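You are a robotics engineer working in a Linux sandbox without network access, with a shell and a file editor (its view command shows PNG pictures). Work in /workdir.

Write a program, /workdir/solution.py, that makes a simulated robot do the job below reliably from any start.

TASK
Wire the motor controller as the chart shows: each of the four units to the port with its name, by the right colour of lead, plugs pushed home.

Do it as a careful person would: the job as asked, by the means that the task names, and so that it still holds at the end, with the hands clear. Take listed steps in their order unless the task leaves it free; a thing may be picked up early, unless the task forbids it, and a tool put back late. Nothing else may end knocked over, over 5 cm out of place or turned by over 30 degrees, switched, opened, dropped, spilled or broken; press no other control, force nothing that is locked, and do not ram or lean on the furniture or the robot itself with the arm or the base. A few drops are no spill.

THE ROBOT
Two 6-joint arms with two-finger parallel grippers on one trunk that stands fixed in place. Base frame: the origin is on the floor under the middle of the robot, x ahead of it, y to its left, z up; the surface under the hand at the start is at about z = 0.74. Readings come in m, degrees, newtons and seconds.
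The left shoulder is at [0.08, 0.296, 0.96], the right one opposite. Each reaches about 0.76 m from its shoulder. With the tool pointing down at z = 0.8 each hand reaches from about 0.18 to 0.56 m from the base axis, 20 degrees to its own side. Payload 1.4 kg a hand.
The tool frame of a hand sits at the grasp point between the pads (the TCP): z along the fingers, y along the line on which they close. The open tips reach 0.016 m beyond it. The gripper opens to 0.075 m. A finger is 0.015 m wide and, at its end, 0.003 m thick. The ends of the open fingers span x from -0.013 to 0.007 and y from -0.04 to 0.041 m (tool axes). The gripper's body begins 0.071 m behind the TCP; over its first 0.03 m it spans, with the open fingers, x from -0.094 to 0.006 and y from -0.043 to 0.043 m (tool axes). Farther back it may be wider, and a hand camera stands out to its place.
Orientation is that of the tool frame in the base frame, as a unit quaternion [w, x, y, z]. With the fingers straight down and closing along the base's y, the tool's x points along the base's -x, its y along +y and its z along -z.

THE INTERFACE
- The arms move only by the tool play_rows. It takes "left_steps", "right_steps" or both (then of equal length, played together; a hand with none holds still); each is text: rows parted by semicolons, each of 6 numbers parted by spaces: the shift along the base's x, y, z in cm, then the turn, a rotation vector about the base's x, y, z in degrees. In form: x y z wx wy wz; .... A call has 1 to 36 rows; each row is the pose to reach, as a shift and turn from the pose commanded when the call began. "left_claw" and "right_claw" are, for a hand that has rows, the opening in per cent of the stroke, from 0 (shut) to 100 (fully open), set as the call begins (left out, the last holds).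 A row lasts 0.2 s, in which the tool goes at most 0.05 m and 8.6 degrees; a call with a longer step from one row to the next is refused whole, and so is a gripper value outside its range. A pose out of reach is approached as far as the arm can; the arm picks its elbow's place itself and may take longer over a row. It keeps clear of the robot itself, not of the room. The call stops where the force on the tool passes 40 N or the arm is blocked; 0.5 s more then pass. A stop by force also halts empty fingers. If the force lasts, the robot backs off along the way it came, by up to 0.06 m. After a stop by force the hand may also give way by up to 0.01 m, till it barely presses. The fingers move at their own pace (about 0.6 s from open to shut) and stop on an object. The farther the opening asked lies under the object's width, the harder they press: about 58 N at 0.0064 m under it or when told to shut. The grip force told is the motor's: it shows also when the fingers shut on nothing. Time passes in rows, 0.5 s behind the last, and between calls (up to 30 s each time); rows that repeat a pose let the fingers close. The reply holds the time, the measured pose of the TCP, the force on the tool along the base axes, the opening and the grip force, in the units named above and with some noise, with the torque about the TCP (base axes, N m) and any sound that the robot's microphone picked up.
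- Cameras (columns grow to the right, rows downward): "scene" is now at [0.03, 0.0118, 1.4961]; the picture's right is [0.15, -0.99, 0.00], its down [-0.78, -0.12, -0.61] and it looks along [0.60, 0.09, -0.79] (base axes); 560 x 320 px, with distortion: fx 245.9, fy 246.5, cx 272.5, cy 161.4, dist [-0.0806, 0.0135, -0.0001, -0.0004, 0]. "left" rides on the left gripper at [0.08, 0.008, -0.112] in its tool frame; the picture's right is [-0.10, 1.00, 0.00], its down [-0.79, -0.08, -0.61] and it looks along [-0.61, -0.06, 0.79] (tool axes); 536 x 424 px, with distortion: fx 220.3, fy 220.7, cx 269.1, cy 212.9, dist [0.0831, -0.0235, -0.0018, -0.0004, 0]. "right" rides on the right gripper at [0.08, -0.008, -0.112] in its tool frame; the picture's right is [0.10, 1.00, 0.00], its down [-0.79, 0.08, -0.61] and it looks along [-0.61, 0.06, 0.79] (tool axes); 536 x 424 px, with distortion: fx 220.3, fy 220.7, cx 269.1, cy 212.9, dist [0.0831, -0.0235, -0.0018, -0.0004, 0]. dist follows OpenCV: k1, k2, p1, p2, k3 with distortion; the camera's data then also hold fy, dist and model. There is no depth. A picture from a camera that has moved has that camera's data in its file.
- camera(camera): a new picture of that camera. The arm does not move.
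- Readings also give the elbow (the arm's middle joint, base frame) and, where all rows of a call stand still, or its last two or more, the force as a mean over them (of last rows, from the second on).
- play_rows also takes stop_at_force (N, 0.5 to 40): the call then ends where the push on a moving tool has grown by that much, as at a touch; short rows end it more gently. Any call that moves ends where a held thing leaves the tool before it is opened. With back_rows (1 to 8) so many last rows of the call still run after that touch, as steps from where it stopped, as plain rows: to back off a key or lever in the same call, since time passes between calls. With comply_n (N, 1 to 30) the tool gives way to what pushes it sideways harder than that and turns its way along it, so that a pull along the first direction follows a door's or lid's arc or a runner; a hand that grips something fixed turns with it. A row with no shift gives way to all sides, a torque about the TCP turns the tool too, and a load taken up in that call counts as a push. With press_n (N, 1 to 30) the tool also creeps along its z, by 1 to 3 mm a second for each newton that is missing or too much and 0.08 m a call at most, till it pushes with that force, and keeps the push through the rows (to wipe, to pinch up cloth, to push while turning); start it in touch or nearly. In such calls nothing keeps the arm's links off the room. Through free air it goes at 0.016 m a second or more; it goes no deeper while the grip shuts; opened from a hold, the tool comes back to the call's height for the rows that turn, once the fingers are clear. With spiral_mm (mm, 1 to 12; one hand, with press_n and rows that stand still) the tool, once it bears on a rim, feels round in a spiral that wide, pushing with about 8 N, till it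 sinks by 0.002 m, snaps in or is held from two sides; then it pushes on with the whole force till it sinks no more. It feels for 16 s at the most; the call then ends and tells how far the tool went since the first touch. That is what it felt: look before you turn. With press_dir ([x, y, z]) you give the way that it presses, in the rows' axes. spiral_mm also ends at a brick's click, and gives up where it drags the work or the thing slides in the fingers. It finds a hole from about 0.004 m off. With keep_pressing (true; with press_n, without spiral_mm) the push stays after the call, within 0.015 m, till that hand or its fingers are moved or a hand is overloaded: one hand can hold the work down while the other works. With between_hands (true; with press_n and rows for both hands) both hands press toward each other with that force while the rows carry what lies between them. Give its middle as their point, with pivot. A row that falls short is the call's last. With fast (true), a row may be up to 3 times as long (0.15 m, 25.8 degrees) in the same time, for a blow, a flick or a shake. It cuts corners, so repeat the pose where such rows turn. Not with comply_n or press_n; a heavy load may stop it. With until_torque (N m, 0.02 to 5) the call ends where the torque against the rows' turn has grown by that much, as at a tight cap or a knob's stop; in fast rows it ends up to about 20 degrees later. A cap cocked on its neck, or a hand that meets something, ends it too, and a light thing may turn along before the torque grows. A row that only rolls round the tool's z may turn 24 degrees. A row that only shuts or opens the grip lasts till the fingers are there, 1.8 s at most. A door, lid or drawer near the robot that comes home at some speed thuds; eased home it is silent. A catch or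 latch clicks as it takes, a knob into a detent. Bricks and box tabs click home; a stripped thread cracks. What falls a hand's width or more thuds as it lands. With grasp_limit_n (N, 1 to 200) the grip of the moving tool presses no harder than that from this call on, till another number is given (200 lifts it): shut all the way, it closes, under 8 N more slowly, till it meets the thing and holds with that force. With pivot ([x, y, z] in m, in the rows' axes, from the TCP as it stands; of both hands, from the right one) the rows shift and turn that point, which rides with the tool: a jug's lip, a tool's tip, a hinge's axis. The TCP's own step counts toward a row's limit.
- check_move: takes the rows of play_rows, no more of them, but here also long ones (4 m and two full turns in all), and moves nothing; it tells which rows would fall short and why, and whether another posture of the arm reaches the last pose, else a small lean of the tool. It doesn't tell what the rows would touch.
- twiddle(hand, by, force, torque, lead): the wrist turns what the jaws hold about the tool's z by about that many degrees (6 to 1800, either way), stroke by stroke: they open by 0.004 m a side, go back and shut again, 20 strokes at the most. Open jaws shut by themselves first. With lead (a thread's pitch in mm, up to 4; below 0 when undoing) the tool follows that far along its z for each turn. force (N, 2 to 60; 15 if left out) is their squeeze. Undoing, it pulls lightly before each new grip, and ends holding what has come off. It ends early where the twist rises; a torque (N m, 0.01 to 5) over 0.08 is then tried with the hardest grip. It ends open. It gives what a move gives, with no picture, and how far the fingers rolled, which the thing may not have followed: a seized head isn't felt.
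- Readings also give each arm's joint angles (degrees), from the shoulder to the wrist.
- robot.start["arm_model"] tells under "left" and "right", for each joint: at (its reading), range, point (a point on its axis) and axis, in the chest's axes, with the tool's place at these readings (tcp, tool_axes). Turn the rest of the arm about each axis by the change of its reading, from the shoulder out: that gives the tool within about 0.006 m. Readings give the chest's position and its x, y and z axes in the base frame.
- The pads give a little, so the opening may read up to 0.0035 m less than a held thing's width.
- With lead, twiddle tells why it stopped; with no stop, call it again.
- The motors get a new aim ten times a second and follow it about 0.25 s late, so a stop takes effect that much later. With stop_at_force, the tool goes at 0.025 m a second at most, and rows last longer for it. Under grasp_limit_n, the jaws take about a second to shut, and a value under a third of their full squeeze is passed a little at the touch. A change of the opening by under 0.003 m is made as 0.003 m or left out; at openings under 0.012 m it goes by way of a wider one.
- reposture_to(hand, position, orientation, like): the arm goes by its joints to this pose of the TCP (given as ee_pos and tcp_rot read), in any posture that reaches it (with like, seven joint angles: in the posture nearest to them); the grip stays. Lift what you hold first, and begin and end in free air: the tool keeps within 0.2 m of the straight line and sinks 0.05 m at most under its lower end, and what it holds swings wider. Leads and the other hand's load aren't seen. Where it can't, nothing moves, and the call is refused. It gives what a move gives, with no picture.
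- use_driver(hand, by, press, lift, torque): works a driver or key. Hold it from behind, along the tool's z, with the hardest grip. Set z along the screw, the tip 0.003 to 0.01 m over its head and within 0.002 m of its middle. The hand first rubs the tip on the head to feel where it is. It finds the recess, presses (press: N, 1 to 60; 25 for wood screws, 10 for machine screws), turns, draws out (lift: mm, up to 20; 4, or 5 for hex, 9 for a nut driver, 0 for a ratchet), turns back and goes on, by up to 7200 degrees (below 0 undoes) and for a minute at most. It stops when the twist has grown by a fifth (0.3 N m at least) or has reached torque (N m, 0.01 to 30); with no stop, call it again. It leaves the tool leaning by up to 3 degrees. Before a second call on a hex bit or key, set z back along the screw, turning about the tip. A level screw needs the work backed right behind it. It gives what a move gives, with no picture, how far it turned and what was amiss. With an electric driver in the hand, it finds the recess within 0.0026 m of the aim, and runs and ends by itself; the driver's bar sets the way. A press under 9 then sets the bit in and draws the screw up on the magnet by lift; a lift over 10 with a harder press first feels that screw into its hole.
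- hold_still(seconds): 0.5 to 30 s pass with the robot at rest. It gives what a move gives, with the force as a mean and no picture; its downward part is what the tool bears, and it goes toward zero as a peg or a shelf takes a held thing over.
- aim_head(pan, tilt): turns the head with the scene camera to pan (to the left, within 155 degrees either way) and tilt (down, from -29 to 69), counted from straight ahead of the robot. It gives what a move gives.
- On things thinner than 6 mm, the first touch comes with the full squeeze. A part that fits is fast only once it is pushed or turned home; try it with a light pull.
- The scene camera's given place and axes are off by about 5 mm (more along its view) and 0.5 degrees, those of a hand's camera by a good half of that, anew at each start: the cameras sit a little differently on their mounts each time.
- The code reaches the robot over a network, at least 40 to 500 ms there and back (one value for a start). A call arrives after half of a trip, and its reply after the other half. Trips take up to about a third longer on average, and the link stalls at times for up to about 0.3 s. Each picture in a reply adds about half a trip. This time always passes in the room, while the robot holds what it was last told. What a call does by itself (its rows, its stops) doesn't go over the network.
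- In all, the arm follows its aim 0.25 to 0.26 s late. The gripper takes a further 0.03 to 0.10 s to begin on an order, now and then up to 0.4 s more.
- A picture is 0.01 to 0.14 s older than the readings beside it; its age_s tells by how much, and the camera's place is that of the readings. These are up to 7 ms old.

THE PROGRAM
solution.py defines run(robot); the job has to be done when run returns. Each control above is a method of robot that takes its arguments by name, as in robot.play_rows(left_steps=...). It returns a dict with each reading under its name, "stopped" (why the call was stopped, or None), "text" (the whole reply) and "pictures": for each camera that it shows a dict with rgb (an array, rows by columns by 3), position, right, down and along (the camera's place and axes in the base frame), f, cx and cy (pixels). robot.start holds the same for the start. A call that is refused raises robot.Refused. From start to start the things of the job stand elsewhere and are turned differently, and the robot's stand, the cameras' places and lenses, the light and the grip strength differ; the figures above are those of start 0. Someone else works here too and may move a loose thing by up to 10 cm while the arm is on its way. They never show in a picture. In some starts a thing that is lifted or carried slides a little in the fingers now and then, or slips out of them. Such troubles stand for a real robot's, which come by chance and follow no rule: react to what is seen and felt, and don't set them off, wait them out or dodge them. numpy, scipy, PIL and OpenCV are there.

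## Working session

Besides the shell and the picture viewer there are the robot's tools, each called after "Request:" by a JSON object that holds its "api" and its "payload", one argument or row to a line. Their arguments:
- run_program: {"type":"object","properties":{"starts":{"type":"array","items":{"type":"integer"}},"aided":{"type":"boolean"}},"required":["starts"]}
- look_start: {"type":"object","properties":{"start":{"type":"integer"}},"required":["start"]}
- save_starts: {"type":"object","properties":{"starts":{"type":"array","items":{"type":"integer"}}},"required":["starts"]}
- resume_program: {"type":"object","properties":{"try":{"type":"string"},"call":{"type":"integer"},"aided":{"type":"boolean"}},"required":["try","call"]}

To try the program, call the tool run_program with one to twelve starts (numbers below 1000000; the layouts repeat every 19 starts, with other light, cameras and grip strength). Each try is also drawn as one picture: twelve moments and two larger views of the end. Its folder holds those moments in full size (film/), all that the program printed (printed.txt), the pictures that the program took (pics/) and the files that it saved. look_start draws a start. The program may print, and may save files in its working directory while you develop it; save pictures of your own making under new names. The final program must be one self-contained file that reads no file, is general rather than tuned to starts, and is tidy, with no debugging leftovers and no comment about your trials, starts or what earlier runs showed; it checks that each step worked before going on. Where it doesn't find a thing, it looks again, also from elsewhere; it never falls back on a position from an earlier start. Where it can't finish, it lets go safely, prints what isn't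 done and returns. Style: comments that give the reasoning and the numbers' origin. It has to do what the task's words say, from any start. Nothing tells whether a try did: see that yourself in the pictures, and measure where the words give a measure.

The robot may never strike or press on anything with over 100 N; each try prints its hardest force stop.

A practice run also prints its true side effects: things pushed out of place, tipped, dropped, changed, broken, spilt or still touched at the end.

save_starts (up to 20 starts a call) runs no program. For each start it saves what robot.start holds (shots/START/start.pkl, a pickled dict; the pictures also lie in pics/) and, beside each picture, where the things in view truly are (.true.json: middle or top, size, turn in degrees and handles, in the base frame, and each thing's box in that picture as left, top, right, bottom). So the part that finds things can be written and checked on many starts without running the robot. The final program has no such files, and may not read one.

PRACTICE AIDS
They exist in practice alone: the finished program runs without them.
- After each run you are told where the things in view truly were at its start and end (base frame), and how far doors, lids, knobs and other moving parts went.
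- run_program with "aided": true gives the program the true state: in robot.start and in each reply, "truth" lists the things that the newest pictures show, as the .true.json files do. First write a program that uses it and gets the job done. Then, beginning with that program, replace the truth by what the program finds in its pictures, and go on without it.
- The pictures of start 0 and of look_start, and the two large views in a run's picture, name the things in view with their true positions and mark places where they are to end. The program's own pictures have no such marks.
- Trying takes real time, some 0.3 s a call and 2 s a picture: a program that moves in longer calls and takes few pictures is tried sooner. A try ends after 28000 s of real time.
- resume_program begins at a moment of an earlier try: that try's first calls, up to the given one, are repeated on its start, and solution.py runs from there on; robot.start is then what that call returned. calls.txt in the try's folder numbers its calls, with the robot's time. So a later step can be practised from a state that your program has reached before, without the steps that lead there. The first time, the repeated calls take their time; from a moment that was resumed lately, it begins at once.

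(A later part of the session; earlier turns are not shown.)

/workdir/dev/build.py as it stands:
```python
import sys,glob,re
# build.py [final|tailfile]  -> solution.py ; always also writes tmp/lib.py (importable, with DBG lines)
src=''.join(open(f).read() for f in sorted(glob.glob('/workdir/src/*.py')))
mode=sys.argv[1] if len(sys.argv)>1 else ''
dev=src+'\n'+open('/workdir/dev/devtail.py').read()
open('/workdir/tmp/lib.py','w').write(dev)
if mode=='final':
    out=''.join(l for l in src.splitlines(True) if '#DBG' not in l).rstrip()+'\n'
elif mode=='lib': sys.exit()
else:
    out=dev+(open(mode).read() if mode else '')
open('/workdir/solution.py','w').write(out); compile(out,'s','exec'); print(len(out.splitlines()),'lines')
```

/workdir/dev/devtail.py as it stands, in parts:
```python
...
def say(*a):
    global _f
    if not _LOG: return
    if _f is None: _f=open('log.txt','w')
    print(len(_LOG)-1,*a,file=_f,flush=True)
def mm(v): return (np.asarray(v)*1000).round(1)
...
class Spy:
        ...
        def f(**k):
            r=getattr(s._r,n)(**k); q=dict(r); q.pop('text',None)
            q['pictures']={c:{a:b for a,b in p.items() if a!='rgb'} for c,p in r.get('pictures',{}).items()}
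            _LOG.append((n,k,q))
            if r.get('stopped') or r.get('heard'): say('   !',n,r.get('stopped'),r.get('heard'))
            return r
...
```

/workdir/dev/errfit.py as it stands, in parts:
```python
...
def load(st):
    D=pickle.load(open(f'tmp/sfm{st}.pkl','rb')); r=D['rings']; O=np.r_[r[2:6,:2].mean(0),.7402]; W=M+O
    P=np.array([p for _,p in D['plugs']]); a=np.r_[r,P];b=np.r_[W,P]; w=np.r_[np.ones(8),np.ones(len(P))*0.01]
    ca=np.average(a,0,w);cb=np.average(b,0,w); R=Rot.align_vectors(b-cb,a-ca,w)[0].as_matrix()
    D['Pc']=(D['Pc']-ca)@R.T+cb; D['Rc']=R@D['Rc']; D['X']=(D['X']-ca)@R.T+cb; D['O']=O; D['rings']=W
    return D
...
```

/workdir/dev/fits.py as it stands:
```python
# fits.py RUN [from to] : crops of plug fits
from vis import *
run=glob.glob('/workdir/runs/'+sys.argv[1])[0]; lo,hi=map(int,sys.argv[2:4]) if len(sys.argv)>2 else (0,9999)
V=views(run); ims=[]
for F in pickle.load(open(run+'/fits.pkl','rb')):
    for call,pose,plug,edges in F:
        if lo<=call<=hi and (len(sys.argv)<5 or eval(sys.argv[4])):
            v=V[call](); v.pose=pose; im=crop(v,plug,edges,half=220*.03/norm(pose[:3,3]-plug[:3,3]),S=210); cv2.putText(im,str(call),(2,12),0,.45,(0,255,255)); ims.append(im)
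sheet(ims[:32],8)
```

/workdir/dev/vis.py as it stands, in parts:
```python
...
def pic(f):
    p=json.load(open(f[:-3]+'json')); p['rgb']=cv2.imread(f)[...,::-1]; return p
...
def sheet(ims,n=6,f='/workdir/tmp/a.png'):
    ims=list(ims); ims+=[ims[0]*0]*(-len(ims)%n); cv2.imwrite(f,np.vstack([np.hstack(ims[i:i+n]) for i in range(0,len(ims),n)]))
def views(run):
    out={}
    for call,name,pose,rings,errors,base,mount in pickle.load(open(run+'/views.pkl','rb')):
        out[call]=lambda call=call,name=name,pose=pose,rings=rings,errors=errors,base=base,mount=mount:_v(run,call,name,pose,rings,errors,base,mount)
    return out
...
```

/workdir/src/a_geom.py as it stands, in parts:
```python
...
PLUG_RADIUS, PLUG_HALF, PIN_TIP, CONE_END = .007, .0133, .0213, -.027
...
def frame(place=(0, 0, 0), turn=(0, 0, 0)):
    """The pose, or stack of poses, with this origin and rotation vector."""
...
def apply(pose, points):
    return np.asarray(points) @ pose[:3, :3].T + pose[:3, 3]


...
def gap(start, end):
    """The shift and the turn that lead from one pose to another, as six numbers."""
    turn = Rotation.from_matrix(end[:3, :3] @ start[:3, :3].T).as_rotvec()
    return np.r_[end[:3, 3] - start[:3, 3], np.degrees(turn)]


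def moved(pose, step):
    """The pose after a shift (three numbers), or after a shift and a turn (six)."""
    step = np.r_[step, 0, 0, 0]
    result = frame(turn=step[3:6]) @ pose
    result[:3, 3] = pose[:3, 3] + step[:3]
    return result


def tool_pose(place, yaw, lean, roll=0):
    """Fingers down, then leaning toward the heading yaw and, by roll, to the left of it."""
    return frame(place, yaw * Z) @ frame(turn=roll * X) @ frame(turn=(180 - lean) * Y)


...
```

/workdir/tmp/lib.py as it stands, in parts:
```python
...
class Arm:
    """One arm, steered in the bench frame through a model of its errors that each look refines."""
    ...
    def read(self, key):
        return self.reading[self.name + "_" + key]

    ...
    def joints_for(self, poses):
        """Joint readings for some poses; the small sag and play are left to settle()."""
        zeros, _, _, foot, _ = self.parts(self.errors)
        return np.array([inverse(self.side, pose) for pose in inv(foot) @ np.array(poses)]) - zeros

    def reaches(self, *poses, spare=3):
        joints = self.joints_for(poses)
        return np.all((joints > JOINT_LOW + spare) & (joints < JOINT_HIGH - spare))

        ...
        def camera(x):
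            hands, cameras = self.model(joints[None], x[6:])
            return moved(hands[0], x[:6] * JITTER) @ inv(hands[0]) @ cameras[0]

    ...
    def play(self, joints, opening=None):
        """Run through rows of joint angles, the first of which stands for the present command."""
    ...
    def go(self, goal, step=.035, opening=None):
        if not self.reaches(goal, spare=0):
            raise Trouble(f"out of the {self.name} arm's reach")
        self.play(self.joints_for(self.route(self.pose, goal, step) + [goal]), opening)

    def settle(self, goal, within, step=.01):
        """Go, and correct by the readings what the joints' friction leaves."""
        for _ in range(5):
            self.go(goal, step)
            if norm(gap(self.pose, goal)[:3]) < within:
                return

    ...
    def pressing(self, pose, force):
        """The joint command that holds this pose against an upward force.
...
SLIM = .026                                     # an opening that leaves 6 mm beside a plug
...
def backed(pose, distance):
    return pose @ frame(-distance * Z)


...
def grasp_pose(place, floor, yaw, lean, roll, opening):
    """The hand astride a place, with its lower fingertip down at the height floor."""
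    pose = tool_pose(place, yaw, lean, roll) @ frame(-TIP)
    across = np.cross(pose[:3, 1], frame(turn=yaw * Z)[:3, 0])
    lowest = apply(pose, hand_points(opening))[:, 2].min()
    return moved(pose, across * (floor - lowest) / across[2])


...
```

```bash
cd /workdir && python dev/fits.py '010*'; python - <<'E'
import pickle
L=pickle.load(open('runs/010_start2/log.pkl','rb'))
for n,k,r in L[100:]: print(r['time'],r['left_ee_pos'],r['left_ft_force'],r['left_joint angles'],[x for x in r if not x.startswith(('left','right','chest','head'))])
E
grep '#' runs/007_start0/log.txt | cut -c1-220
```

```text
180.0 [0.5312, -0.0503, 0.8152] [-3.5, 1.6, 0.3] [35.3, 46.9, 0.0, 99.4, -27.3, 85.2, -0.1] ['stopped', 'time', 'truth', 'pictures']
181.6 [0.531, -0.0502, 0.8133] [-3.9, 2.5, 2.1] [35.3, 47.1, 0.0, 99.3, -27.3, 85.2, -0.1] ['stopped', 'time', 'truth', 'pictures']
183.4 [0.529, -0.0484, 0.8084] [1.2, -1.0, 5.7] [35.2, 47.4, 0.0, 100.0, -27.8, 85.0, -0.2] ['stopped', 'time', 'truth', 'pictures']
184.8 [0.527, -0.0487, 0.8037] [-2.0, 0.5, 11.0] [35.4, 47.8, 0.0, 100.0, -27.9, 85.2, -0.1] ['stopped', 'time', 'truth', 'pictures']
186.1 [0.5265, -0.0471, 0.8017] [1.6, -0.6, 11.1] [35.3, 48.0, 0.0, 100.4, -28.3, 85.3, -0.1] ['stopped', 'time', 'truth', 'pictures']
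187.6 [0.5241, -0.0454, 0.7976] [4.8, -3.3, 13.5] [35.3, 48.1, 0.0, 100.9, -28.4, 85.4, -0.1] ['stopped', 'time', 'truth', 'pictures']
188.9 [0.5239, -0.0441, 0.7963] [9.1, -7.9, 14.7] [35.3, 48.2, 0.0, 100.9, -28.3, 85.5, -0.1] ['stopped', 'time', 'truth', 'pictures']
190.8 [0.5295, -0.0495, 0.8047] [-6.2, 4.6, 6.5] [35.4, 48.3, 0.0, 101.0, -31.5, 85.4, 0.5] ['stopped', 'time', 'stops so far', 'stopped in row 2 (left hand)', 'truth', 'pictures']
# start c [ 0. -0. 28.] 1 foot 0.791 ax [  0.   1. -23.] d [0. 0. 0.] [0. 0. 0.] F [1.0, -0.7, 1.9] {'arm_model': {'left': {'at': [12.54, 8.27, 0.0, 95.68, 75.91, 90.43, 12.17], 'range': [[-148.0, 173.0], [-88.0, 118.0],
# (3, 0) c [ 1. -0. 25.] 1 foot 0.788 ax [  0.   0. -23.] d [ 1.3  0.1 -2.8] [ 0.  -0.3 -0. ] F [-3.3, -1.2, 3.4] {}
# (5, 0) c [ 1. -0. 25.] 1 foot 0.788 ax [  0.   1. -23.] d [ 1.2  0.  -3.3] [ 0.  -0.3  0. ] F [-1.8, -0.8, 7.1] {}
# (6, 2) c [ 2. -0. 25.] 2 foot 0.788 ax [ -1.   1. -23.] d [ 1.9 -0.1 -4.2] [-0.1 -0.4 -0.3] F [-6.7, -1.6, 9.1] {}
# (7, 4) c [ 2. -0. 25.] 2 foot 0.788 ax [ -1.   1. -23.] d [ 1.5 -0.3 -4.8] [-0.2 -0.5 -0.4] F [-4.9, -1.3, 11.9] {}
# (8, 6) c [ 3. -0. 25.] 3 foot 0.788 ax [ -1.   0. -23.] d [ 1.8  0.2 -5.5] [-0.2 -0.5 -0.4] F [-7.6, -1.4, 12.7] {}
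# (8.5, 8) c [ 2. -1. 22.] 3 foot 0.785 ax [ -1.   0. -23.] d [ 0.5 -2.  -8.4] [-0.1 -0.5 -0.6] F [2.4, 0.1, 5.9] {}
# (9, 10) c [ 2. -1. 22.] 3 foot 0.784 ax [ -1.   0. -22.] d [ -0.5  -1.7 -10.6] [-0.3  0.2 -0.5] F [0.6, 0.9, 8.9] {}
# (9.5, 13) c [ 2. -1. 21.] 3 foot 0.784 ax [ -1.   0. -23.] d [ -1.6  -1.9 -11.2] [-0.3  0.2 -0.5] F [4.7, -0.1, 10.3] {}
# (10, 16) c [ 0. -1. 18.] 2 foot 0.78 ax [  1.   1. -22.] d [ -6.3  -2.1 -16.9] [-0.5  1.8 -0.6] F [5.6, 0.5, 8.9] {'heard': 'snap'}
# (10.5, 19) c [ 0. -1. 18.] 3 foot 0.78 ax [  1.   1. -22.] d [ -7.2  -3.2 -18.4] [-0.5  1.9 -0.6] F [5.3, 0.7, 15.0] {}
# (11, 22) c [ 0. -1. 18.] 2 foot 0.78 ax [  1.   0. -22.] d [ -7.8  -3.3 -20. ] [-0.6  2.3 -0.6] F [4.4, -0.3, 18.3] {}
# (11.5, 25) c [ 0. -1. 18.] 3 foot 0.78 ax [  1.   0. -22.] d [ -9.2  -2.6 -21.3] [-0.6  2.5 -0.5] F [5.8, 1.1, 16.5] {}
# (11.5, 28) c [ 1. -1. 18.] 2 foot 0.781 ax [  1.   0. -22.] d [  0.3  -1.9 -11.7] [-0.2 -0.8 -0.7] F [-4.9, -1.8, 6.4] {'stops so far': 1, 'stopped in row 3 (right hand)': 'the arm was blocked; the commanded pose is no
# (11.5, 12) c [ 1. -0. 17.] 1 foot 0.78 ax [  0.   1. -23.] d [ -3.4  -1.8 -17.9] [-0.9  1.7 -0.4] F [-5.8, -1.6, 22.3] {'stops so far': 1}
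# (11.5, 0) c [ 1. -0. 17.] 1 foot 0.78 ax [  0.   1. -23.] d [  0.7  -2.4 -11.3] [-0.6  0.2 -0.2] F [-3.0, -0.9, 2.2] {'stops so far': 1}
# open c [ 1. -0. 17.] 1 foot 0.78 ax [  0.   1. -23.] d [ -9.   -2.9 -20.8] [-0.7  3.2 -0.1] F [-1.2, 0.3, -0.1] {'stops so far': 1}
# back c [ 1. -0. 17.] 1 foot 0.78 ax [  0.   1. -23.] d [-48.8  -3.   -0.8] [-0.4  3.3  0.3] F [2.8, 0.6, -3.2] {'stops so far': 1}Traceback (most recent call last):
  File "/workdir/dev/fits.py", line 8, in <module>
    v=V[call](); v.pose=pose; im=crop(v,plug,edges,half=220*.03/norm(pose[:3,3]-plug[:3,3]),S=210); cv2.putText(im,str(call),(2,12),0,.45,(0,255,255)); ims.append(im)
  File "/workdir/dev/vis.py", line 17, in <lambda>
    out[call]=lambda call=call,name=name,pose=pose,rings=rings,errors=errors,base=base,mount=mount:_v(run,call,name,pose,rings,errors,base,mount)
                                                                                                   ~~^^^^^^^^^^^^^^^^^^^^^^^^^^^^^^^^^^^^^^^^^^^^
  File "/workdir/dev/vis.py", line 20, in _v
    v=View(pic('%s/pics/%03d_%s.png'%(run,call,name))); v.pose=pose; v.rings=rings; v.name=name; v.call=call
           ~~~^^^^^^^^^^^^^^^^^^^^^^^^^^^^^^^^^^^^^^^
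  File "/workdir/dev/vis.py", line 4, in pic
    p=json.load(open(f[:-3]+'json')); p['rgb']=cv2.imread(f)[...,::-1]; return p
                ~~~~^^^^^^^^^^^^^^^
FileNotFoundError: [Errno 2] No such file or directory: '/workdir/runs/010_start2/pics/067_left.json'
```

View /workdir/tmp/a.png

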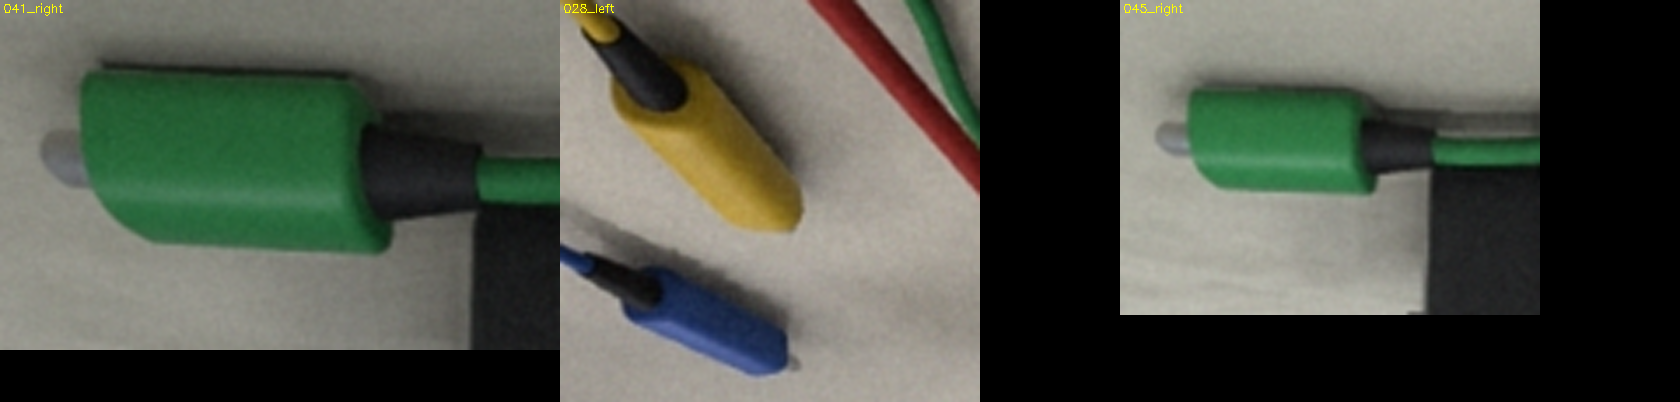

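```bash
cd /workdir && ls runs/010_start2/pics/*.png | sed 's/.*\///' | tr '\n' ' '; sed -n '1,8p;64,70p' runs/010_start2/calls.txt | cut -c1-150; tail -7 runs/010_start2/calls.txt | cut -c1-250
```

```text
000_left.png 000_right.png 000_scene.png 005_scene.png 007_left.png 010_left.png 012_left.png 015_left.png 017_left.png 020_left.png 022_left.png 025_left.png 027_left.png 030_left.png 032_left.png 035_left.png 037_left.png 040_left.png 042_left.png 046_right.png 049_right.png 051_right.png 054_right.png 056_right.png 059_right.png 064_right.png 066_right.png 069_right.png 071_right.png 074_right.png 076_right.png 080_scene.png 084_left.png 091_left.png 105_left.png 106_right.png 110_left.png 111_right.png 116_left.png 117_right.png 1 3.6 s play_rows
2 7.2 s play_rows
3 8.6 s aim_head
4 9.0 s camera
5 13.5 s play_rows
6 13.9 s camera
7 17.4 s play_rows
8 17.9 s camera
64 119.9 s camera
65 125.7 s play_rows
66 127.3 s play_rows
67 127.7 s camera
68 130.0 s play_rows
69 132.0 s play_rows
70 133.4 s play_rows
101 181.6 s play_rows
102 183.4 s play_rows
103 184.8 s play_rows
104 186.1 s play_rows
105 187.6 s play_rows
106 188.9 s play_rows
107 190.8 s play_rows
```

```bash
cd /workdir && python - <<'E'
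s=open('dev/vis.py').read()
s=s.replace("pic('%s/pics/%03d_%s.png'%(run,call,name))","pic(picfile(run,call))")
s+='''
import functools
@functools.lru_cache
def picmap(run):
    L=pickle.load(open(run+'/log.pkl','rb')); calls=[i for i,(n,k,r) in enumerate(L) if n=='camera']
    F=sorted(glob.glob(run+'/pics/*.png'),key=lambda f:int(f.split('/')[-1].split('_')[0])); F=[f for f in F if '/000_' not in f]
    return dict(zip(calls,F[-len(calls):]))
def picfile(run,call): return picmap(run)[call]
'''
open('dev/vis.py','w').write(s)
E
cat > dev/show.py <<'E'
# show.py RUN scale calls...
from vis import *
run=glob.glob('/workdir/runs/'+sys.argv[1])[0]; k=float(sys.argv[2]); ims=[]
for c in sys.argv[3:]:
    c=min(picmap(run),key=lambda x:abs(x-int(c)+.1)); im=cv2.imread(picfile(run,c))
    if im.shape[1]==560: im=cv2.resize(im[50:262,130:398],(536,424),interpolation=cv2.INTER_CUBIC)
    im=cv2.resize(im,None,fx=k,fy=k,interpolation=cv2.INTER_AREA); cv2.putText(im,str(c),(2,12),0,.45,(0,255,255)); ims.append(im)
sheet(ims,min(len(ims),int(3.1/k)),'/workdir/tmp/b.png')
E
python dev/fits.py '010*'; cat > tmp/x.py <<'E'
def _main(robot):
    a=Arm(robot,'left'); P=a.pose; last=a.pressing(P,0)
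    for d,F in ((3,0),(7,6),(9,10),(9.8,14),(10.6,18),(11.4,22),(11.4,22),(10,10),(10,0),(8,-3),(7,-6),(6,-9),(5,-12),(4,-16)):
        now=a.pressing(moved(P,-d/1000*Z),F); a.play(np.linspace(last,now,3+int(abs(now-last).max()/5))); last=now
        T=robot.camera(camera='left')['truth']; t=max([t for t in T if t['name']=='green plug'],key=lambda t:t['centre'][2])
        say(d,F,mm(gap(P,a.pose)[:3]),a.read('ft_force'),t['centre'],t['tilt'],t['foot_top_z'])
E
python dev/build.py tmp/x.py
```

```text
1092 lines
```

Request:
{"api": "resume_program", "payload": {
  "try": "010_start2",
  "call": 100,
  "aided": true
}}

```text
start 2: the program ran to its end; ended at 180 s after 0 calls; force stops 0; side effects: green lead a is still touched; picture: runs/011_start2/film.png
truly, at the start (base frame, m): yellow lead middle [0.408, -0.102, 0.743]; yellow plug middle [0.396, 0.162, 0.747], turned 174.0 degrees; yellow plug middle [0.42, -0.367, 0.747], turned 11.0 degrees; red lead middle [0.314, -0.152, 0.743]; red plug middle [0.296, 0.112, 0.747], turned 176.0 degrees; red plug middle [0.333, -0.416, 0.747], turned 12.0 degrees; blue lead middle [0.354, -0.022, 0.743]; blue plug middle [0.347, 0.242, 0.747], turned 10.0 degrees; blue plug middle [0.363, -0.287, 0.747], turned 174.0 degrees; green lead middle [0.428, 0.007, 0.743]; green plug middle [0.415, 0.272, 0.747], turned 11.0 degrees; green plug middle [0.441, -0.257, 0.747], turned 11.0 degrees
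truly, at the end (base frame, m): yellow lead middle [0.408, -0.102, 0.743]; yellow plug middle [0.396, 0.162, 0.747], turned 174.0 degrees; yellow plug middle [0.42, -0.367, 0.747], turned 11.0 degrees; red lead middle [0.314, -0.152, 0.743]; red plug middle [0.296, 0.112, 0.747], turned 176.0 degrees; red plug middle [0.333, -0.416, 0.747], turned 12.0 degrees; blue lead middle [0.354, -0.022, 0.743]; blue plug middle [0.347, 0.242, 0.747], turned 10.0 degrees; blue plug middle [0.363, -0.287, 0.747], turned 174.0 degrees; green lead middle [0.5, -0.069, 0.81]; green plug middle [0.533, -0.066, 0.826], turned -38.0 degrees; green plug middle [0.458, -0.233, 0.747], turned -157.0 degrees; wiring chart middle [0.783, -0.036, 0.873], turned -94.0 degrees
ution.py", line 1071, in run
    try: _main(Spy(robot))
         ~~~~~^^^^^^^^^^^^
  File "solution.py", line 1088, in _main
    a=Arm(robot,'left'); P=a.pose; last=a.pressing(P,0)
  File "solution.py", line 455, in __init__
    self.mount = inv(self.read_pose()) @ View(robot.start["pictures"][name]).pose
                                              ~~~~~~~~~~~~~~~~~~~~~~~^^^^^^
KeyError: 'left'
```

```bash
cd /workdir && cut -c1-200 runs/011*/log.txt | head -40
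```

```text
0 Traceback (most recent call last):
  File "solution.py", line 1071, in run
    try: _main(Spy(robot))
         ~~~~~^^^^^^^^^^^^
  File "solution.py", line 1088, in _main
    a=Arm(robot,'left'); P=a.pose; last=a.pressing(P,0)
  File "solution.py", line 455, in __init__
    self.mount = inv(self.read_pose()) @ View(robot.start["pictures"][name]).pose
                                              ~~~~~~~~~~~~~~~~~~~~~~~^^^^^^
KeyError: 'left'

0 real s 0 cpu 0
```

View /workdir/tmp/a.png

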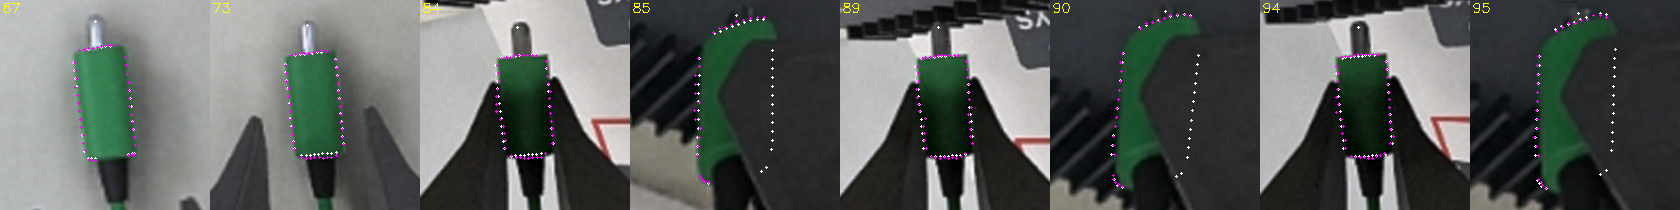

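```bash
cd /workdir && sed -i "s/^    a=Arm(robot,'left');/    robot.start=dict(robot.start,pictures=robot.camera(camera='left')['pictures']); a=Arm(robot,'left');/" tmp/x.py && python dev/build.py tmp/x.py; python dev/show.py '010*' .75 84 85 89 67
```

```text
1092 lines
```

Request:
{"api": "resume_program", "payload": {
  "try": "010_start2",
  "call": 100,
  "aided": true
}}

```text
start 2: the program ran to its end; ended at 211 s after 29 calls; force stops 0; side effects: none; picture: runs/012_start2/film.png
truly, at the start (base frame, m): yellow lead middle [0.408, -0.102, 0.743]; yellow plug middle [0.396, 0.162, 0.747], turned 174.0 degrees; yellow plug middle [0.42, -0.367, 0.747], turned 11.0 degrees; red lead middle [0.314, -0.152, 0.743]; red plug middle [0.296, 0.112, 0.747], turned 176.0 degrees; red plug middle [0.333, -0.416, 0.747], turned 12.0 degrees; blue lead middle [0.354, -0.022, 0.743]; blue plug middle [0.347, 0.242, 0.747], turned 10.0 degrees; blue plug middle [0.363, -0.287, 0.747], turned 174.0 degrees; green lead middle [0.428, 0.007, 0.743]; green plug middle [0.415, 0.272, 0.747], turned 11.0 degrees; green plug middle [0.441, -0.257, 0.747], turned 11.0 degrees
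truly, at the end (base frame, m): yellow lead middle [0.408, -0.102, 0.743]; yellow plug middle [0.396, 0.162, 0.747], turned 174.0 degrees; yellow plug middle [0.42, -0.367, 0.747], turned 11.0 degrees; red lead middle [0.314, -0.152, 0.743]; red plug middle [0.296, 0.112, 0.747], turned 176.0 degrees; red plug middle [0.333, -0.416, 0.747], turned 12.0 degrees; blue lead middle [0.354, -0.022, 0.743]; blue plug middle [0.347, 0.242, 0.747], turned 10.0 degrees; blue plug middle [0.363, -0.287, 0.747], turned 174.0 degrees; green lead middle [0.484, -0.034, 0.774]; green plug middle [0.59, -0.069, 0.808], turned 169.0 degrees; green plug middle [0.46, -0.233, 0.748], turned -168.0 degrees; wiring chart middle [0.783, -0.036, 0.873], turned -94.0 degrees
```

```bash
cd /workdir && cut -c1-200 runs/012*/log.txt | head -40
```

```text
3 3 0 [ 0.5 -0.8  0.3] [-0.8, 0.5, 1.1] [0.59, -0.069, 0.808] 90 [0.798, 0.817]
5 7 6 [ -8.3   6.7 -16.4] [1.7, -1.1, 4.1] [0.59, -0.069, 0.808] 90 [0.798, 0.817]
7 9 10 [ -9.8   6.2 -18.8] [-10.0, 7.6, 15.0] [0.59, -0.069, 0.808] 90 [0.798, 0.817]
9 9.8 14 [-11.2   8.1 -21. ] [0.0, -0.2, 12.9] [0.59, -0.069, 0.808] 90 [0.798, 0.817]
11 10.6 18 [-11.4   8.9 -22.9] [-4.2, 2.8, 18.7] [0.59, -0.069, 0.808] 90 [0.798, 0.817]
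13 11.4 22 [-13.7  11.  -25.9] [1.2, 0.1, 20.5] [0.59, -0.069, 0.808] 90 [0.798, 0.817]
15 11.4 22 [-13.7  11.  -25.9] [1.6, -1.2, 20.0] [0.59, -0.069, 0.808] 90 [0.798, 0.817]
17 10 10 [ -9.1   7.5 -18.8] [-3.4, 1.9, 12.4] [0.59, -0.069, 0.808] 90 [0.798, 0.817]
19 10 0 [ -0.8  -0.  -10.6] [-5.1, 3.8, 3.1] [0.59, -0.069, 0.808] 90 [0.798, 0.817]
21 8 -3 [ 6.3 -5.5  1. ] [-0.2, 0.2, -2.0] [0.59, -0.069, 0.808] 90 [0.798, 0.817]
23 7 -6 [ 12.8 -10.7  17.8] [2.7, -2.1, -0.8] [0.59, -0.069, 0.808] 90 [0.798, 0.817]
25 6 -9 [ 18.7 -16.7  31.6] [-0.1, -0.1, -2.9] [0.59, -0.069, 0.808] 90 [0.798, 0.817]
27 5 -12 [ 24.8 -21.   46.7] [-0.9, 0.2, -1.6] [0.59, -0.069, 0.808] 90 [0.798, 0.817]
29 4 -16 [ 31.6 -28.3  69. ] [0.2, -0.6, -3.9] [0.59, -0.069, 0.808] 90 [0.798, 0.817]
29 real s 30 cpu 0
```

View /workdir/tmp/b.png

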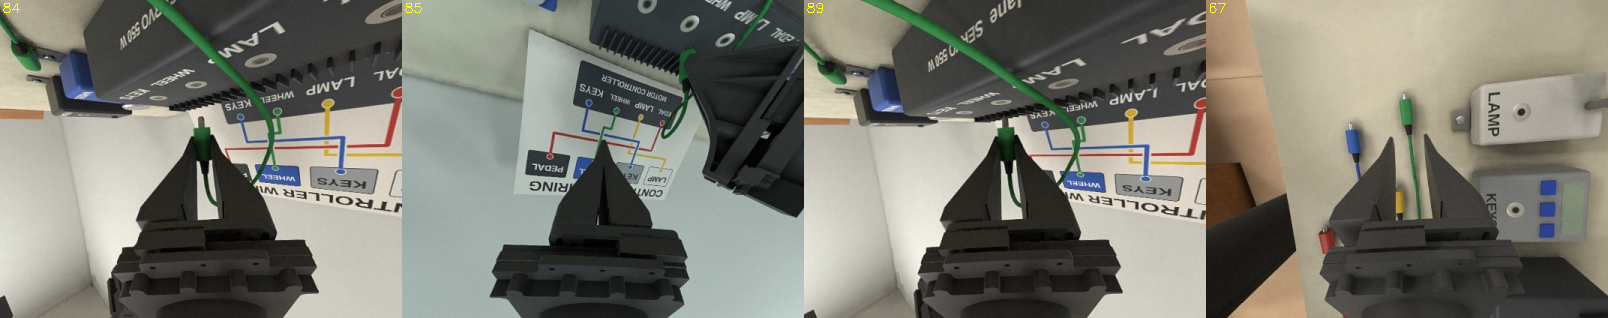

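```bash
cd /workdir && sed -i "s/a=Arm(robot,'left');/a=Arm(robot,'left'); a.opening=0;/" tmp/x.py && python dev/build.py tmp/x.py
```

```text
1092 lines
```

Request:
{"api": "resume_program", "payload": {
  "try": "010_start2",
  "call": 100,
  "aided": true
}}

```text
start 2: the program ran to its end; ended at 211 s after 29 calls; force stops 0; side effects: green lead a is still touched; picture: runs/013_start2/film.png
truly, at the start (base frame, m): yellow lead middle [0.408, -0.102, 0.743]; yellow plug middle [0.396, 0.162, 0.747], turned 174.0 degrees; yellow plug middle [0.42, -0.367, 0.747], turned 11.0 degrees; red lead middle [0.314, -0.152, 0.743]; red plug middle [0.296, 0.112, 0.747], turned 176.0 degrees; red plug middle [0.333, -0.416, 0.747], turned 12.0 degrees; blue lead middle [0.354, -0.022, 0.743]; blue plug middle [0.347, 0.242, 0.747], turned 10.0 degrees; blue plug middle [0.363, -0.287, 0.747], turned 174.0 degrees; green lead middle [0.428, 0.007, 0.743]; green plug middle [0.415, 0.272, 0.747], turned 11.0 degrees; green plug middle [0.441, -0.257, 0.747], turned 11.0 degrees
truly, at the end (base frame, m): yellow lead middle [0.408, -0.102, 0.743]; yellow plug middle [0.396, 0.162, 0.747], turned 174.0 degrees; yellow plug middle [0.42, -0.367, 0.747], turned 11.0 degrees; red lead middle [0.314, -0.152, 0.743]; red plug middle [0.296, 0.112, 0.747], turned 176.0 degrees; red plug middle [0.333, -0.416, 0.747], turned 12.0 degrees; blue lead middle [0.354, -0.022, 0.743]; blue plug middle [0.347, 0.242, 0.747], turned 10.0 degrees; blue plug middle [0.363, -0.287, 0.747], turned 174.0 degrees; green lead middle [0.501, -0.067, 0.808]; green plug middle [0.533, -0.066, 0.819], turned -39.0 degrees; green plug middle [0.458, -0.233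, 0.747], turned -160.0 degrees; wiring chart middle [0.783, -0.036, 0.873], turned -94.0 degrees
```

```bash
cd /workdir && cut -c1-200 runs/013*/log.txt | head -40
```

```text
3 3 0 [-0.1 -0.3 -0.6] [-1.9, 0.8, 2.8] [0.533, -0.066, 0.826] 3 [0.8, 0.851]
5 7 6 [-2.4  2.  -6. ] [1.5, -1.1, 6.3] [0.532, -0.065, 0.823] 3 [0.797, 0.848]
7 9 10 [ -3.7   2.2 -11.2] [-3.0, 2.3, 10.9] [0.532, -0.065, 0.82] 3 [0.794, 0.845]
9 9.8 14 [ -5.1   3.4 -13.2] [4.2, -3.8, 9.5] [0.532, -0.065, 0.82] 4 [0.794, 0.845]
11 10.6 18 [ -6.8   4.7 -16.4] [6.2, -4.0, 12.9] [0.532, -0.065, 0.819] 4 [0.794, 0.845]
13 11.4 22 [ -7.2   5.7 -18. ] [8.1, -7.0, 12.8] [0.532, -0.065, 0.819] 4 [0.794, 0.844]
15 11.4 22 [ -7.3   5.6 -18. ] [7.7, -6.1, 13.1] [0.532, -0.065, 0.819] 4 [0.794, 0.844]
17 10 10 [ -3.5   3.1 -11.6] [2.7, -1.2, 6.8] [0.532, -0.065, 0.819] 4 [0.794, 0.844]
19 10 0 [-1.4 -0.4 -8.5] [-14.3, 10.4, 8.9] [0.532, -0.065, 0.818] 3 [0.793, 0.844]
21 8 -3 [-0.5 -0.7 -7.1] [-11.7, 9.3, 5.3] [0.532, -0.065, 0.818] 3 [0.793, 0.844]
23 7 -6 [-0.6 -1.6 -5.7] [-3.9, 2.2, 1.2] [0.532, -0.065, 0.818] 2 [0.793, 0.844]
25 6 -9 [-0.5 -3.1 -4. ] [-12.5, 9.8, -3.0] [0.533, -0.066, 0.818] 2 [0.793, 0.844]
27 5 -12 [ 0.9 -2.9 -2.3] [-5.9, 3.6, -7.7] [0.533, -0.066, 0.818] 2 [0.794, 0.843]
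29 4 -16 [ 0.9 -5.2 -1. ] [-5.8, 5.6, -6.9] [0.533, -0.066, 0.819] 0 [0.794, 0.844]
29 real s 65 cpu 0
```

```bash
cd /workdir && python - <<'E'
import pickle,numpy as np
V=pickle.load(open('runs/010_start2/views.pkl','rb')); v=[x for x in V if x[1]=='left'][-1]
open('tmp/xh.py','w').write('''
def setup(robot):
    robot.start=dict(robot.start,pictures=robot.camera(camera='left')['pictures']); a=Arm(robot,'left'); a.opening=0
    a.errors,a.base,a.mount=map(np.array,%r)
    def tr():
        T=robot.camera(camera='left')['truth']; t=max([t for t in T if t['name']=='green plug'],key=lambda t:t['centre'][2])
        return mm(np.array(t['centre'])-(.532,-.065,.817)).astype(int).tolist(),t['tilt']
    return a,tr
'''%([x.tolist() for x in v[4:7]],))
E
cat tmp/xh.py > tmp/x.py; cat >> tmp/x.py <<'E'
def _main(robot):
    a,tr=setup(robot); P=a.pose; held=frame((-.0014,0,.0119),61*Y); pin=apply(P@held,PIN_TIP*Z); F0=frame(pin,-38*Z)
    def pose(x,y,h,rx=0,ry=0): return F0@frame(np.array([x,y,h-2])/1000,(rx,ry,0))@inv(F0)@P
    for r in ((0,0),(6,0),(-6,0),(0,6),(0,-6),(4,4),(-4,-4)):
        a.go(pose(0,0,12,*r),.01); say(r,(F0[:3,:3].T@gap(P,a.pose)[3:]).round(1),tr())
    off=lambda:mm(apply(inv(F0)@a.pose@held,PIN_TIP*Z))+(0,0,2)
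    for k in range(4):
      a.go(pose(0,0,12),.01); a.go(pose(0,0,4),.01); o=[off()]
      t=np.arange(11); am=3*(1-t/9).clip(0)*(t>0)
      a.play(a.joints_for([pose(0,0,4)])+np.outer(am*(-1)**t,(.12,.1,.1,.25,.25,.25))); o.append(off()); say(*o)
E
python dev/build.py tmp/x.py
```

```text
1104 lines
```

Request:
{"api": "resume_program", "payload": {
  "try": "010_start2",
  "call": 100,
  "aided": true
}}

```text
start 2: the program ran to its end; ended at 219 s after 27 calls; force stops 0; side effects: green lead a is still touched; picture: runs/014_start2/film.png
truly, at the start (base frame, m): yellow lead middle [0.408, -0.102, 0.743]; yellow plug middle [0.396, 0.162, 0.747], turned 174.0 degrees; yellow plug middle [0.42, -0.367, 0.747], turned 11.0 degrees; red lead middle [0.314, -0.152, 0.743]; red plug middle [0.296, 0.112, 0.747], turned 176.0 degrees; red plug middle [0.333, -0.416, 0.747], turned 12.0 degrees; blue lead middle [0.354, -0.022, 0.743]; blue plug middle [0.347, 0.242, 0.747], turned 10.0 degrees; blue plug middle [0.363, -0.287, 0.747], turned 174.0 degrees; green lead middle [0.428, 0.007, 0.743]; green plug middle [0.415, 0.272, 0.747], turned 11.0 degrees; green plug middle [0.441, -0.257, 0.747], turned 11.0 degrees
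truly, at the end (base frame, m): yellow lead middle [0.408, -0.102, 0.743]; yellow plug middle [0.396, 0.162, 0.747], turned 174.0 degrees; yellow plug middle [0.42, -0.367, 0.747], turned 11.0 degrees; red lead middle [0.314, -0.152, 0.743]; red plug middle [0.296, 0.112, 0.747], turned 176.0 degrees; red plug middle [0.333, -0.416, 0.747], turned 12.0 degrees; blue lead middle [0.354, -0.022, 0.743]; blue plug middle [0.347, 0.242, 0.747], turned 10.0 degrees; blue plug middle [0.363, -0.287, 0.747], turned 174.0 degrees; green lead middle [0.501, -0.068, 0.811]; green plug middle [0.535, -0.064, 0.829], turned -38.0 degrees; green plug middle [0.458, -0.233, 0.747], turned -158.0 degrees; wiring chart middle [0.783, -0.036, 0.873], turned -94.0 degrees
```

```bash
cd /workdir && cut -c1-200 runs/014*/log.txt | head -40
```

```text
3 (0, 0) [ 0.  -0.2 -0. ] ([1, -1, 16], 3)
5 (6, 0) [ 5.6 -0.1 -0.1] ([1, -1, 18], 6)
7 (-6, 0) [-5.6 -0.1  0.3] ([4, 1, 20], 6)
9 (0, 6) [-0.5  5.9 -0.5] ([3, 0, 18], 3)
11 (0, -6) [ 0.1 -5.9  0.3] ([2, 3, 21], 9)
13 (4, 4) [ 3.8  4.2 -0.3] ([2, -1, 15], 4)
15 (-4, -4) [-3.6 -4.1  0.3] ([2, 2, 22], 8)
18 [ 0.4 -0.9  5. ] [1.2 1.3 4.6]
21 [-1.2 -0.5  6. ] [-1.3 -2.4  5.4]
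24 [0.2 0.2 7.4] [-0.6 -1.3  4.5]
27 [ 0.1 -0.1  6.5] [0.  2.2 5. ]
27 real s 85 cpu 0
```

```bash
cd /workdir && cat tmp/xh.py > tmp/x.py; cat >> tmp/x.py <<'E'
def _main(robot):
    a,tr=setup(robot); P=a.pose; held=frame((-.0014,0,.0119),61*Y); pin=apply(P@held,PIN_TIP*Z); F0=frame(pin,-38*Z)
    def pose(x,y,h,rx=0,ry=0): return F0@frame(np.array([x-1.5,y,h-1])/1000,(rx,ry+3,0))@inv(F0)@P
    off=lambda:mm(apply(inv(F0)@a.pose@held,PIN_TIP*Z))+(1.5,0,1)
    for dx,dy,rx,ry in TR:
      try:
        a.go(pose(dx,dy,12,rx,ry),.01); a.settle(pose(dx,dy,3,rx,ry),.001); say('trial',dx,dy,rx,ry,off(),tr()); a.heard=''
        last=[a.pressing(pose(dx,dy,3,rx,ry),0)]
        def rows(R):
            R=[a.pressing(pose(dx+x,dy+y,h,rx+u,ry+v),F) for x,y,h,F,u,v in R]; a.play(last+R); last[0]=R[-1]
        rows([(0,0,1.5,0,0,0),(0,0,0,0,0,0),(0,0,-1,1,0,0),(0,0,-2,2.5,0,0),(0,0,-3,4,0,0)]); say(' down',off(),tr())
        t=np.arange(1,25); r=.5+2.3*t/24
        rows([(r*np.cos(t*np.pi/4),1.3*r*np.sin(t*np.pi/4),-3,4,0,0) for r,t in zip(r,t)]+[(1.4,0,-3,4,0,0),(0,0,-3,4,0,0),(0,0,-5,6,0,0)]); say(' spiral',off(),tr())
        for F in (10,14,18,21):
            rows([(0,0,-5-.3*f,f,0,0) for f in (F-2,F,F)]); say(' push',F,off(),(F0[:3,:3].T@a.read('ft_force')).round())
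            if a.heard: break
        for am in (2,4):
            if a.heard: break
            rows([(0,0,-5-.3*F,F,am*np.sin(t*np.pi/4)*w,am*np.cos(t*np.pi/4)*w) for t,w in enumerate([.5]+[1]*8+[.5,0])]); say(' wob',am,off())
        say(' end',tr())
        rows([(0,0,-8-.15*f,f,0,0) for f in np.linspace(F,0,7)]); say(' rest',off(),(F0[:3,:3].T@a.read('ft_force')).round())
        for F in (-4,-8,-12,-15,-18,-21):
            rows([(0,0,-7-.4*f,f,0,0) for f in (F+1.5,F)])
            if off()[2]>10: break
        say(' out at',F,off())
      except Trouble as e: say(e)
TR=[(0,0,0,0),(2,0,0,0),(0,2,0,0),(-2,-1.5,0,0),(0,0,0,-4),(0,0,0,4),(0,0,4,0),(5,0,0,0)]
E
python dev/build.py tmp/x.py
```

```text
1121 lines
```

Request:
{"api": "resume_program", "payload": {
  "try": "010_start2",
  "call": 100,
  "aided": true
}}

```text
start 2: the program ran to its end; ended at 457 s after 159 calls; force stops 0; side effects: green lead a is still touched; picture: runs/015_start2/film.png
truly, at the start (base frame, m): yellow lead middle [0.408, -0.102, 0.743]; yellow plug middle [0.396, 0.162, 0.747], turned 174.0 degrees; yellow plug middle [0.42, -0.367, 0.747], turned 11.0 degrees; red lead middle [0.314, -0.152, 0.743]; red plug middle [0.296, 0.112, 0.747], turned 176.0 degrees; red plug middle [0.333, -0.416, 0.747], turned 12.0 degrees; blue lead middle [0.354, -0.022, 0.743]; blue plug middle [0.347, 0.242, 0.747], turned 10.0 degrees; blue plug middle [0.363, -0.287, 0.747], turned 174.0 degrees; green lead middle [0.428, 0.007, 0.743]; green plug middle [0.415, 0.272, 0.747], turned 11.0 degrees; green plug middle [0.441, -0.257, 0.747], turned 11.0 degrees
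truly, at the end (base frame, m): yellow lead middle [0.408, -0.102, 0.743]; yellow plug middle [0.396, 0.162, 0.747], turned 174.0 degrees; yellow plug middle [0.42, -0.367, 0.747], turned 11.0 degrees; red lead middle [0.314, -0.152, 0.743]; red plug middle [0.296, 0.112, 0.747], turned 176.0 degrees; red plug middle [0.333, -0.416, 0.747], turned 12.0 degrees; blue lead middle [0.354, -0.022, 0.743]; blue plug middle [0.347, 0.242, 0.747], turned 10.0 degrees; blue plug middle [0.363, -0.287, 0.747], turned 174.0 degrees; green lead middle [0.532, -0.085, 0.856]; green plug middle [0.574, -0.098, 0.928], turned -39.0 degrees; green plug middle [0.456, -0.234, 0.747], turned -165.0 degrees; wiring chart middle [0.783, -0.036, 0.873], turned -94.0 degrees
```

```bash
cd /workdir && cut -d' ' -f2- runs/015*/log.txt | cut -c1-100 | sed 's/  */ /g; s/\[ /[/g' | tr '\n' ';' | sed 's/;trial/\ntrial/g'
```

```text
trial 0 0 0 0 [0.3 -0.1 2.3] ([1, -1, 10], 0); down [-1.9 0. -3.4] ([0, 0, 6], 0); spiral [-1.3 -0.3 -5.8] ([1, -1, 4], 0); push 10 [-3.4 0.5 -8.3] [5. 0. 6.]; push 14 [-4.3 1.2 -12.3] [1. -0. 12.]; ! play_rows None snap; push 18 [-7.4 1.5 -18.5] [10. -1. 8.]; end ([1, -1, -1], 1); rest [0. -0.9 -8.7] [-3. -0. -1.]; ! play_rows None pop; out at -18 [44.8 -1.9 71.5]
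trial 2 0 0 0 [2.1 -0.1 3.4] ([4, -1, 12], 2); down [-0.6 -1.3 -3.5] ([2, 0, 7], 3); spiral [0. 0.2 -6.2] ([2, -2, 4], 3); push 10 [-1.8 -0.5 -10.7] [1. -0. 10.]; push 14 [-2.8 0. -14.4] [4. 1. 10.]; ! play_rows None snap; push 18 [-6.5 0.3 -18.9] [10. -0. 9.]; end ([2, -2, -1], 2); rest [1. -0.3 -9.9] [-3. -1. 2.]; ! play_rows None pop; out at -15 [34.5 -1. 50.5]
trial 0 2 0 0 [2.3 1.7 5.4] ([5, 1, 14], 2); down [-1.6 1.8 -2.7] ([3, 3, 8], 3); spiral [-0.3 4. -4.4] ([4, 1, 8], 2); push 10 [-1.7 4.4 -7.1] [-2. -2. 13.]; push 14 [-3.1 3.6 -9.2] [-3. -0. 14.]; push 18 [-6.2 3. -12.8] [2. 1. 17.]; push 21 [-6.9 4. -15. ] [2. -0. 20.]; wob 2 [-6.8 4.1 -14.5]; wob 4 [-6.8 4.8 -14.6]; end ([4, 1, 8], 2); rest [3.1 2.8 -2.9] [-4. -0. 1.]; out at -4 [12.2 2.1 10.4]
trial -2 -1.5 0 0 [-1.1 -1.4 3.4] ([0, 1, 14], 3); down [-4.9 -1. -4.8] ([-2, 2, 8], 3); spiral [-2.3 0.1 -6.3] ([0, 0, 7], 2); push 10 [-4.3 -0.7 -8.7] [4. 1. 8.]; push 14 [-5.4 -0.3 -10.7] [3. -1. 11.]; push 18 [-7.3 1.3 -15.8] [4. -1. 16.]; push 21 [-7.7 0.3 -21.1] [10. 0. 10.]; ! play_rows None snap; wob 2 [-8.8 -0.1 -22. ]; end ([1, -1, -1], 2); rest [-0.4 -1.4 -10.5] [4. -1. -7.]; ! play_rows None pop; out at -12 [31. -2.6 43.4]
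trial 0 0 0 -4 [-0.3 0.2 2.1] ([0, 1, 13], 6); down [-3.2 0.5 -6.3] ([-1, 2, 7], 5); spiral [-2.7 0.6 -8.1] ([-1, 1, 6], 6); push 10 [-3.9 -0.1 -12.4] [4. 0. 8.]; push 14 [-5.1 -0.3 -15.1] [5. 1. 11.]; push 18 [-8. 1.3 -19.7] [7. -1. 12.]; push 21 [-8.8 1.4 -21. ] [8. -1. 15.]; wob 2 [-9. 0.5 -21. ]; wob 4 [-9. 0.2 -21.5]; end ([-1, 0, 1], 7); rest [-0.8 -0.9 -9.3] [11. -0. -7.]; out at -18 [47.1 -1.5 91.7]
trial 0 0 0 4 [0.6 0.2 2.4] ([4, -1, 14], 3); down [-3.5 -0.7 -5.4] ([1, 0, 7], 4); spiral [-2.4 -0.2 -7.2] ([2, -1, 6], 3); push 10 [-4.1 -1.2 -11.2] [3. -0. 6.]; push 14 [-5.3 0.2 -14.4] [7. -0. 9.]; push 18 [-8.2 -0.6 -18.3] [8. 2. 11.]; ! play_rows None snap; push 21 [-8.9 -1. -22.3] [8. 0. 9.]; end ([2, -2, -1], 3); rest [-0.7 -0.9 -11.4] [1. 0. -7.]; ! play_rows None pop; out at -15 [27.7 -1.3 35.4]
trial 0 0 4 0 [-0.2 0.2 3. ] ([1, 0, 15], 4); down [-2.9 0.7 -6.3] ([0, 0, 7], 4); spiral [-2. -0.5 -10.1] ([0, -2, 4], 4); push 10 [-4. -0.2 -13.6] [-2. -1. 8.]; push 14 [-4.8 -0.1 -15.5] [4. 0. 10.]; push 18 [-7.8 0.4 -21.4] [8. -0. 12.]; ! play_rows None snap; push 21 [-8.8 1.2 -23. ] [15. -0. 9.]; end ([0, -2, -1], 3); rest [-0.3 -0.9 -11.2] [9. 1. -8.]; ! play_rows None pop; out at -18 [48.4 1. 80.7]
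trial 5 0 0 0 [5.4 -0.7 3.5] ([6, -4, 16], 2); down [1.2 0.6 -6.5] ([3, -2, 7], 1); spiral [0.3 -0.7 -8.6] ([3, -2, 7], 1); push 10 [-0.8 -0.2 -10.1] [-7. -0. 17.]; push 14 [-2.7 -0.8 -12.8] [-11. -0. 21.]; push 18 [-4. 0.2 -15.5] [-10. -1. 22.]; push 21 [-8.1 1. -22.4] [-3. -0. 23.]; ! play_rows None snap; wob 2 [-8.5 -0.7 -24.8]; end ([1, -1, -2], 1); rest [0.1 -0.4 -13.3] [-9. -1. 0.]; ! play_rows None pop; out at -21 [50.8 -1.2 76.4];real s 579 cpu 2;
```

```bash
cd /workdir && cat > tmp/t.py <<'E'
import sys; sys.path.insert(0,'dev')
from vis import *
class F: start=pickle.load(open('shots/0/start.pkl','rb'))
a=Arm(F,'left'); a.base=frame((-.532,0,-.74))
for j4,bx in ((-7,-1.5),(0,0)):
    a.errors[3]=j4/5; a.errors[12]=bx; print('J4',j4,' least roll; y from -.15 to .45, yaw 70 | 90 | 115 | 140')
    for x in (-.09,-.13,-.17,-.21,-.25):
        o=''
        for yaw in (70,90,115,140):
            for y in np.arange(-.15,.46,.04):
                for k,roll in enumerate((0,8,16,24)):
                    g=grasp_pose((x,y,.007),.0005,yaw+180,-32,roll,SLIM)
                    if a.reaches(g,backed(g,.06)): o+=str(k); break
                else: o+='.'
            o+=' | '
        print(x,o)
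print(g[:3,2])
T=((-.02,.20,.19,-5,25,0),(-.02,.08,.18,-22,32,0),(-.05,.18,.18,15,22,-5),(-.06,.14,.18,-55,15,8),(-.12,.30,.11,-85,-32,5),(-.14,.20,.10,-70,-32,10),(-.13,.22,.11,-100,-30,15),(-.14,.12,.11,-95,-25,22),(-.04,.14,.17,-20,25,0),(-.04,.25,.15,-6,58,0),(-.03,.03,.16,-30,58,0),(-.08,-.05,.21,-55,42,0))
for t in T:
    o=''
    for j4,bx,oy in product((-8,8),(-1.5,1.5),(-.06,.06)):
        a.errors[3]=j4/5; a.errors[12]=bx; a.base=frame((-.532,-oy,-.74)); o+='.x'[int(a.reaches(tool_pose(t[:3],*t[3:])))]
    print(t,o,a.joints_for([tool_pose(t[:3],*t[3:])])[0].round())
E
python tmp/t.py
```

```text
J4 -7  least roll; y from -.15 to .45, yaw 70 | 90 | 115 | 140
-0.09 ....32100000000. | ......3211000000 | ..........321100 | ...............3 | 
-0.13 ...321000000000. | ......3210000000 | .........3210000 | .............322 | 
-0.17 ...321000000000. | ......2100000000 | .........2100000 | ............2111 | 
-0.21 ...321000000000. | .....32000000000 | ........20000000 | ..........310000 | 
-0.25 ...320000000000. | .....31000000000 | ........10000000 | ..........000000 | 
J4 0  least roll; y from -.15 to .45, yaw 70 | 90 | 115 | 140
-0.09 ....21000000000. | ......2100000000 | .........2110000 | ............3222 | 
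-0.13 ...321000000000. | .....32100000000 | ........21000000 | ...........21100 | 
-0.17 ...310000000000. | .....31000000000 | ........10000000 | ..........100000 | 
-0.21 ...210000000000. | .....20000000000 | .......100000000 | .........0000000 | 
-0.25 ...210000000000. | .....10000000000 | .......000000000 | ........00000000 | 
[-0.4059  0.3406 -0.848 ]
(-0.02, 0.2, 0.19, -5, 25, 0) xxxxxxxx [ 5. 24. 88. 37. 89.  0.]
(-0.02, 0.08, 0.18, -22, 32, 0) xxxxxxxx [20. 24. 92. 25. 88. -1.]
(-0.05, 0.18, 0.18, 15, 22, -5) xxxxxxxx [ 8. 20. 95. 36. 93. 23.]
(-0.06, 0.14, 0.18, -55, 15, 8) xxxxxxxx [ 17.  23.  91.  44.  86. -39.]
(-0.12, 0.3, 0.11, -85, -32, 5) xxxxxxxx [ 11.  28. 113.  38. 121. -71.]
(-0.14, 0.2, 0.1, -70, -32, 10) .x.xxxxx [ 26.  39.  98.  55. 117. -36.]
(-0.13, 0.22, 0.11, -100, -30, 15) xxxxxxxx [ 27.  19. 126.  24. 122. -71.]
(-0.14, 0.12, 0.11, -95, -25, 22) xxxxxxxx [ 42.  25. 114.  32. 121. -48.]
(-0.04, 0.14, 0.17, -20, 25, 0) xxxxxxxx [13. 22. 95. 32. 86. -6.]
(-0.04, 0.25, 0.15, -6, 58, 0) xxxxxxxx [ -4.   5. 140. -28.  81.  -6.]
(-0.03, 0.03, 0.16, -30, 58, 0) xxxxxxxx [ 25.  15. 125. -24.  85.  -2.]
(-0.08, -0.05, 0.21, -55, 42, 0) xxxxxxxx [ 34.  19.  96.  18.  75. -15.]
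```

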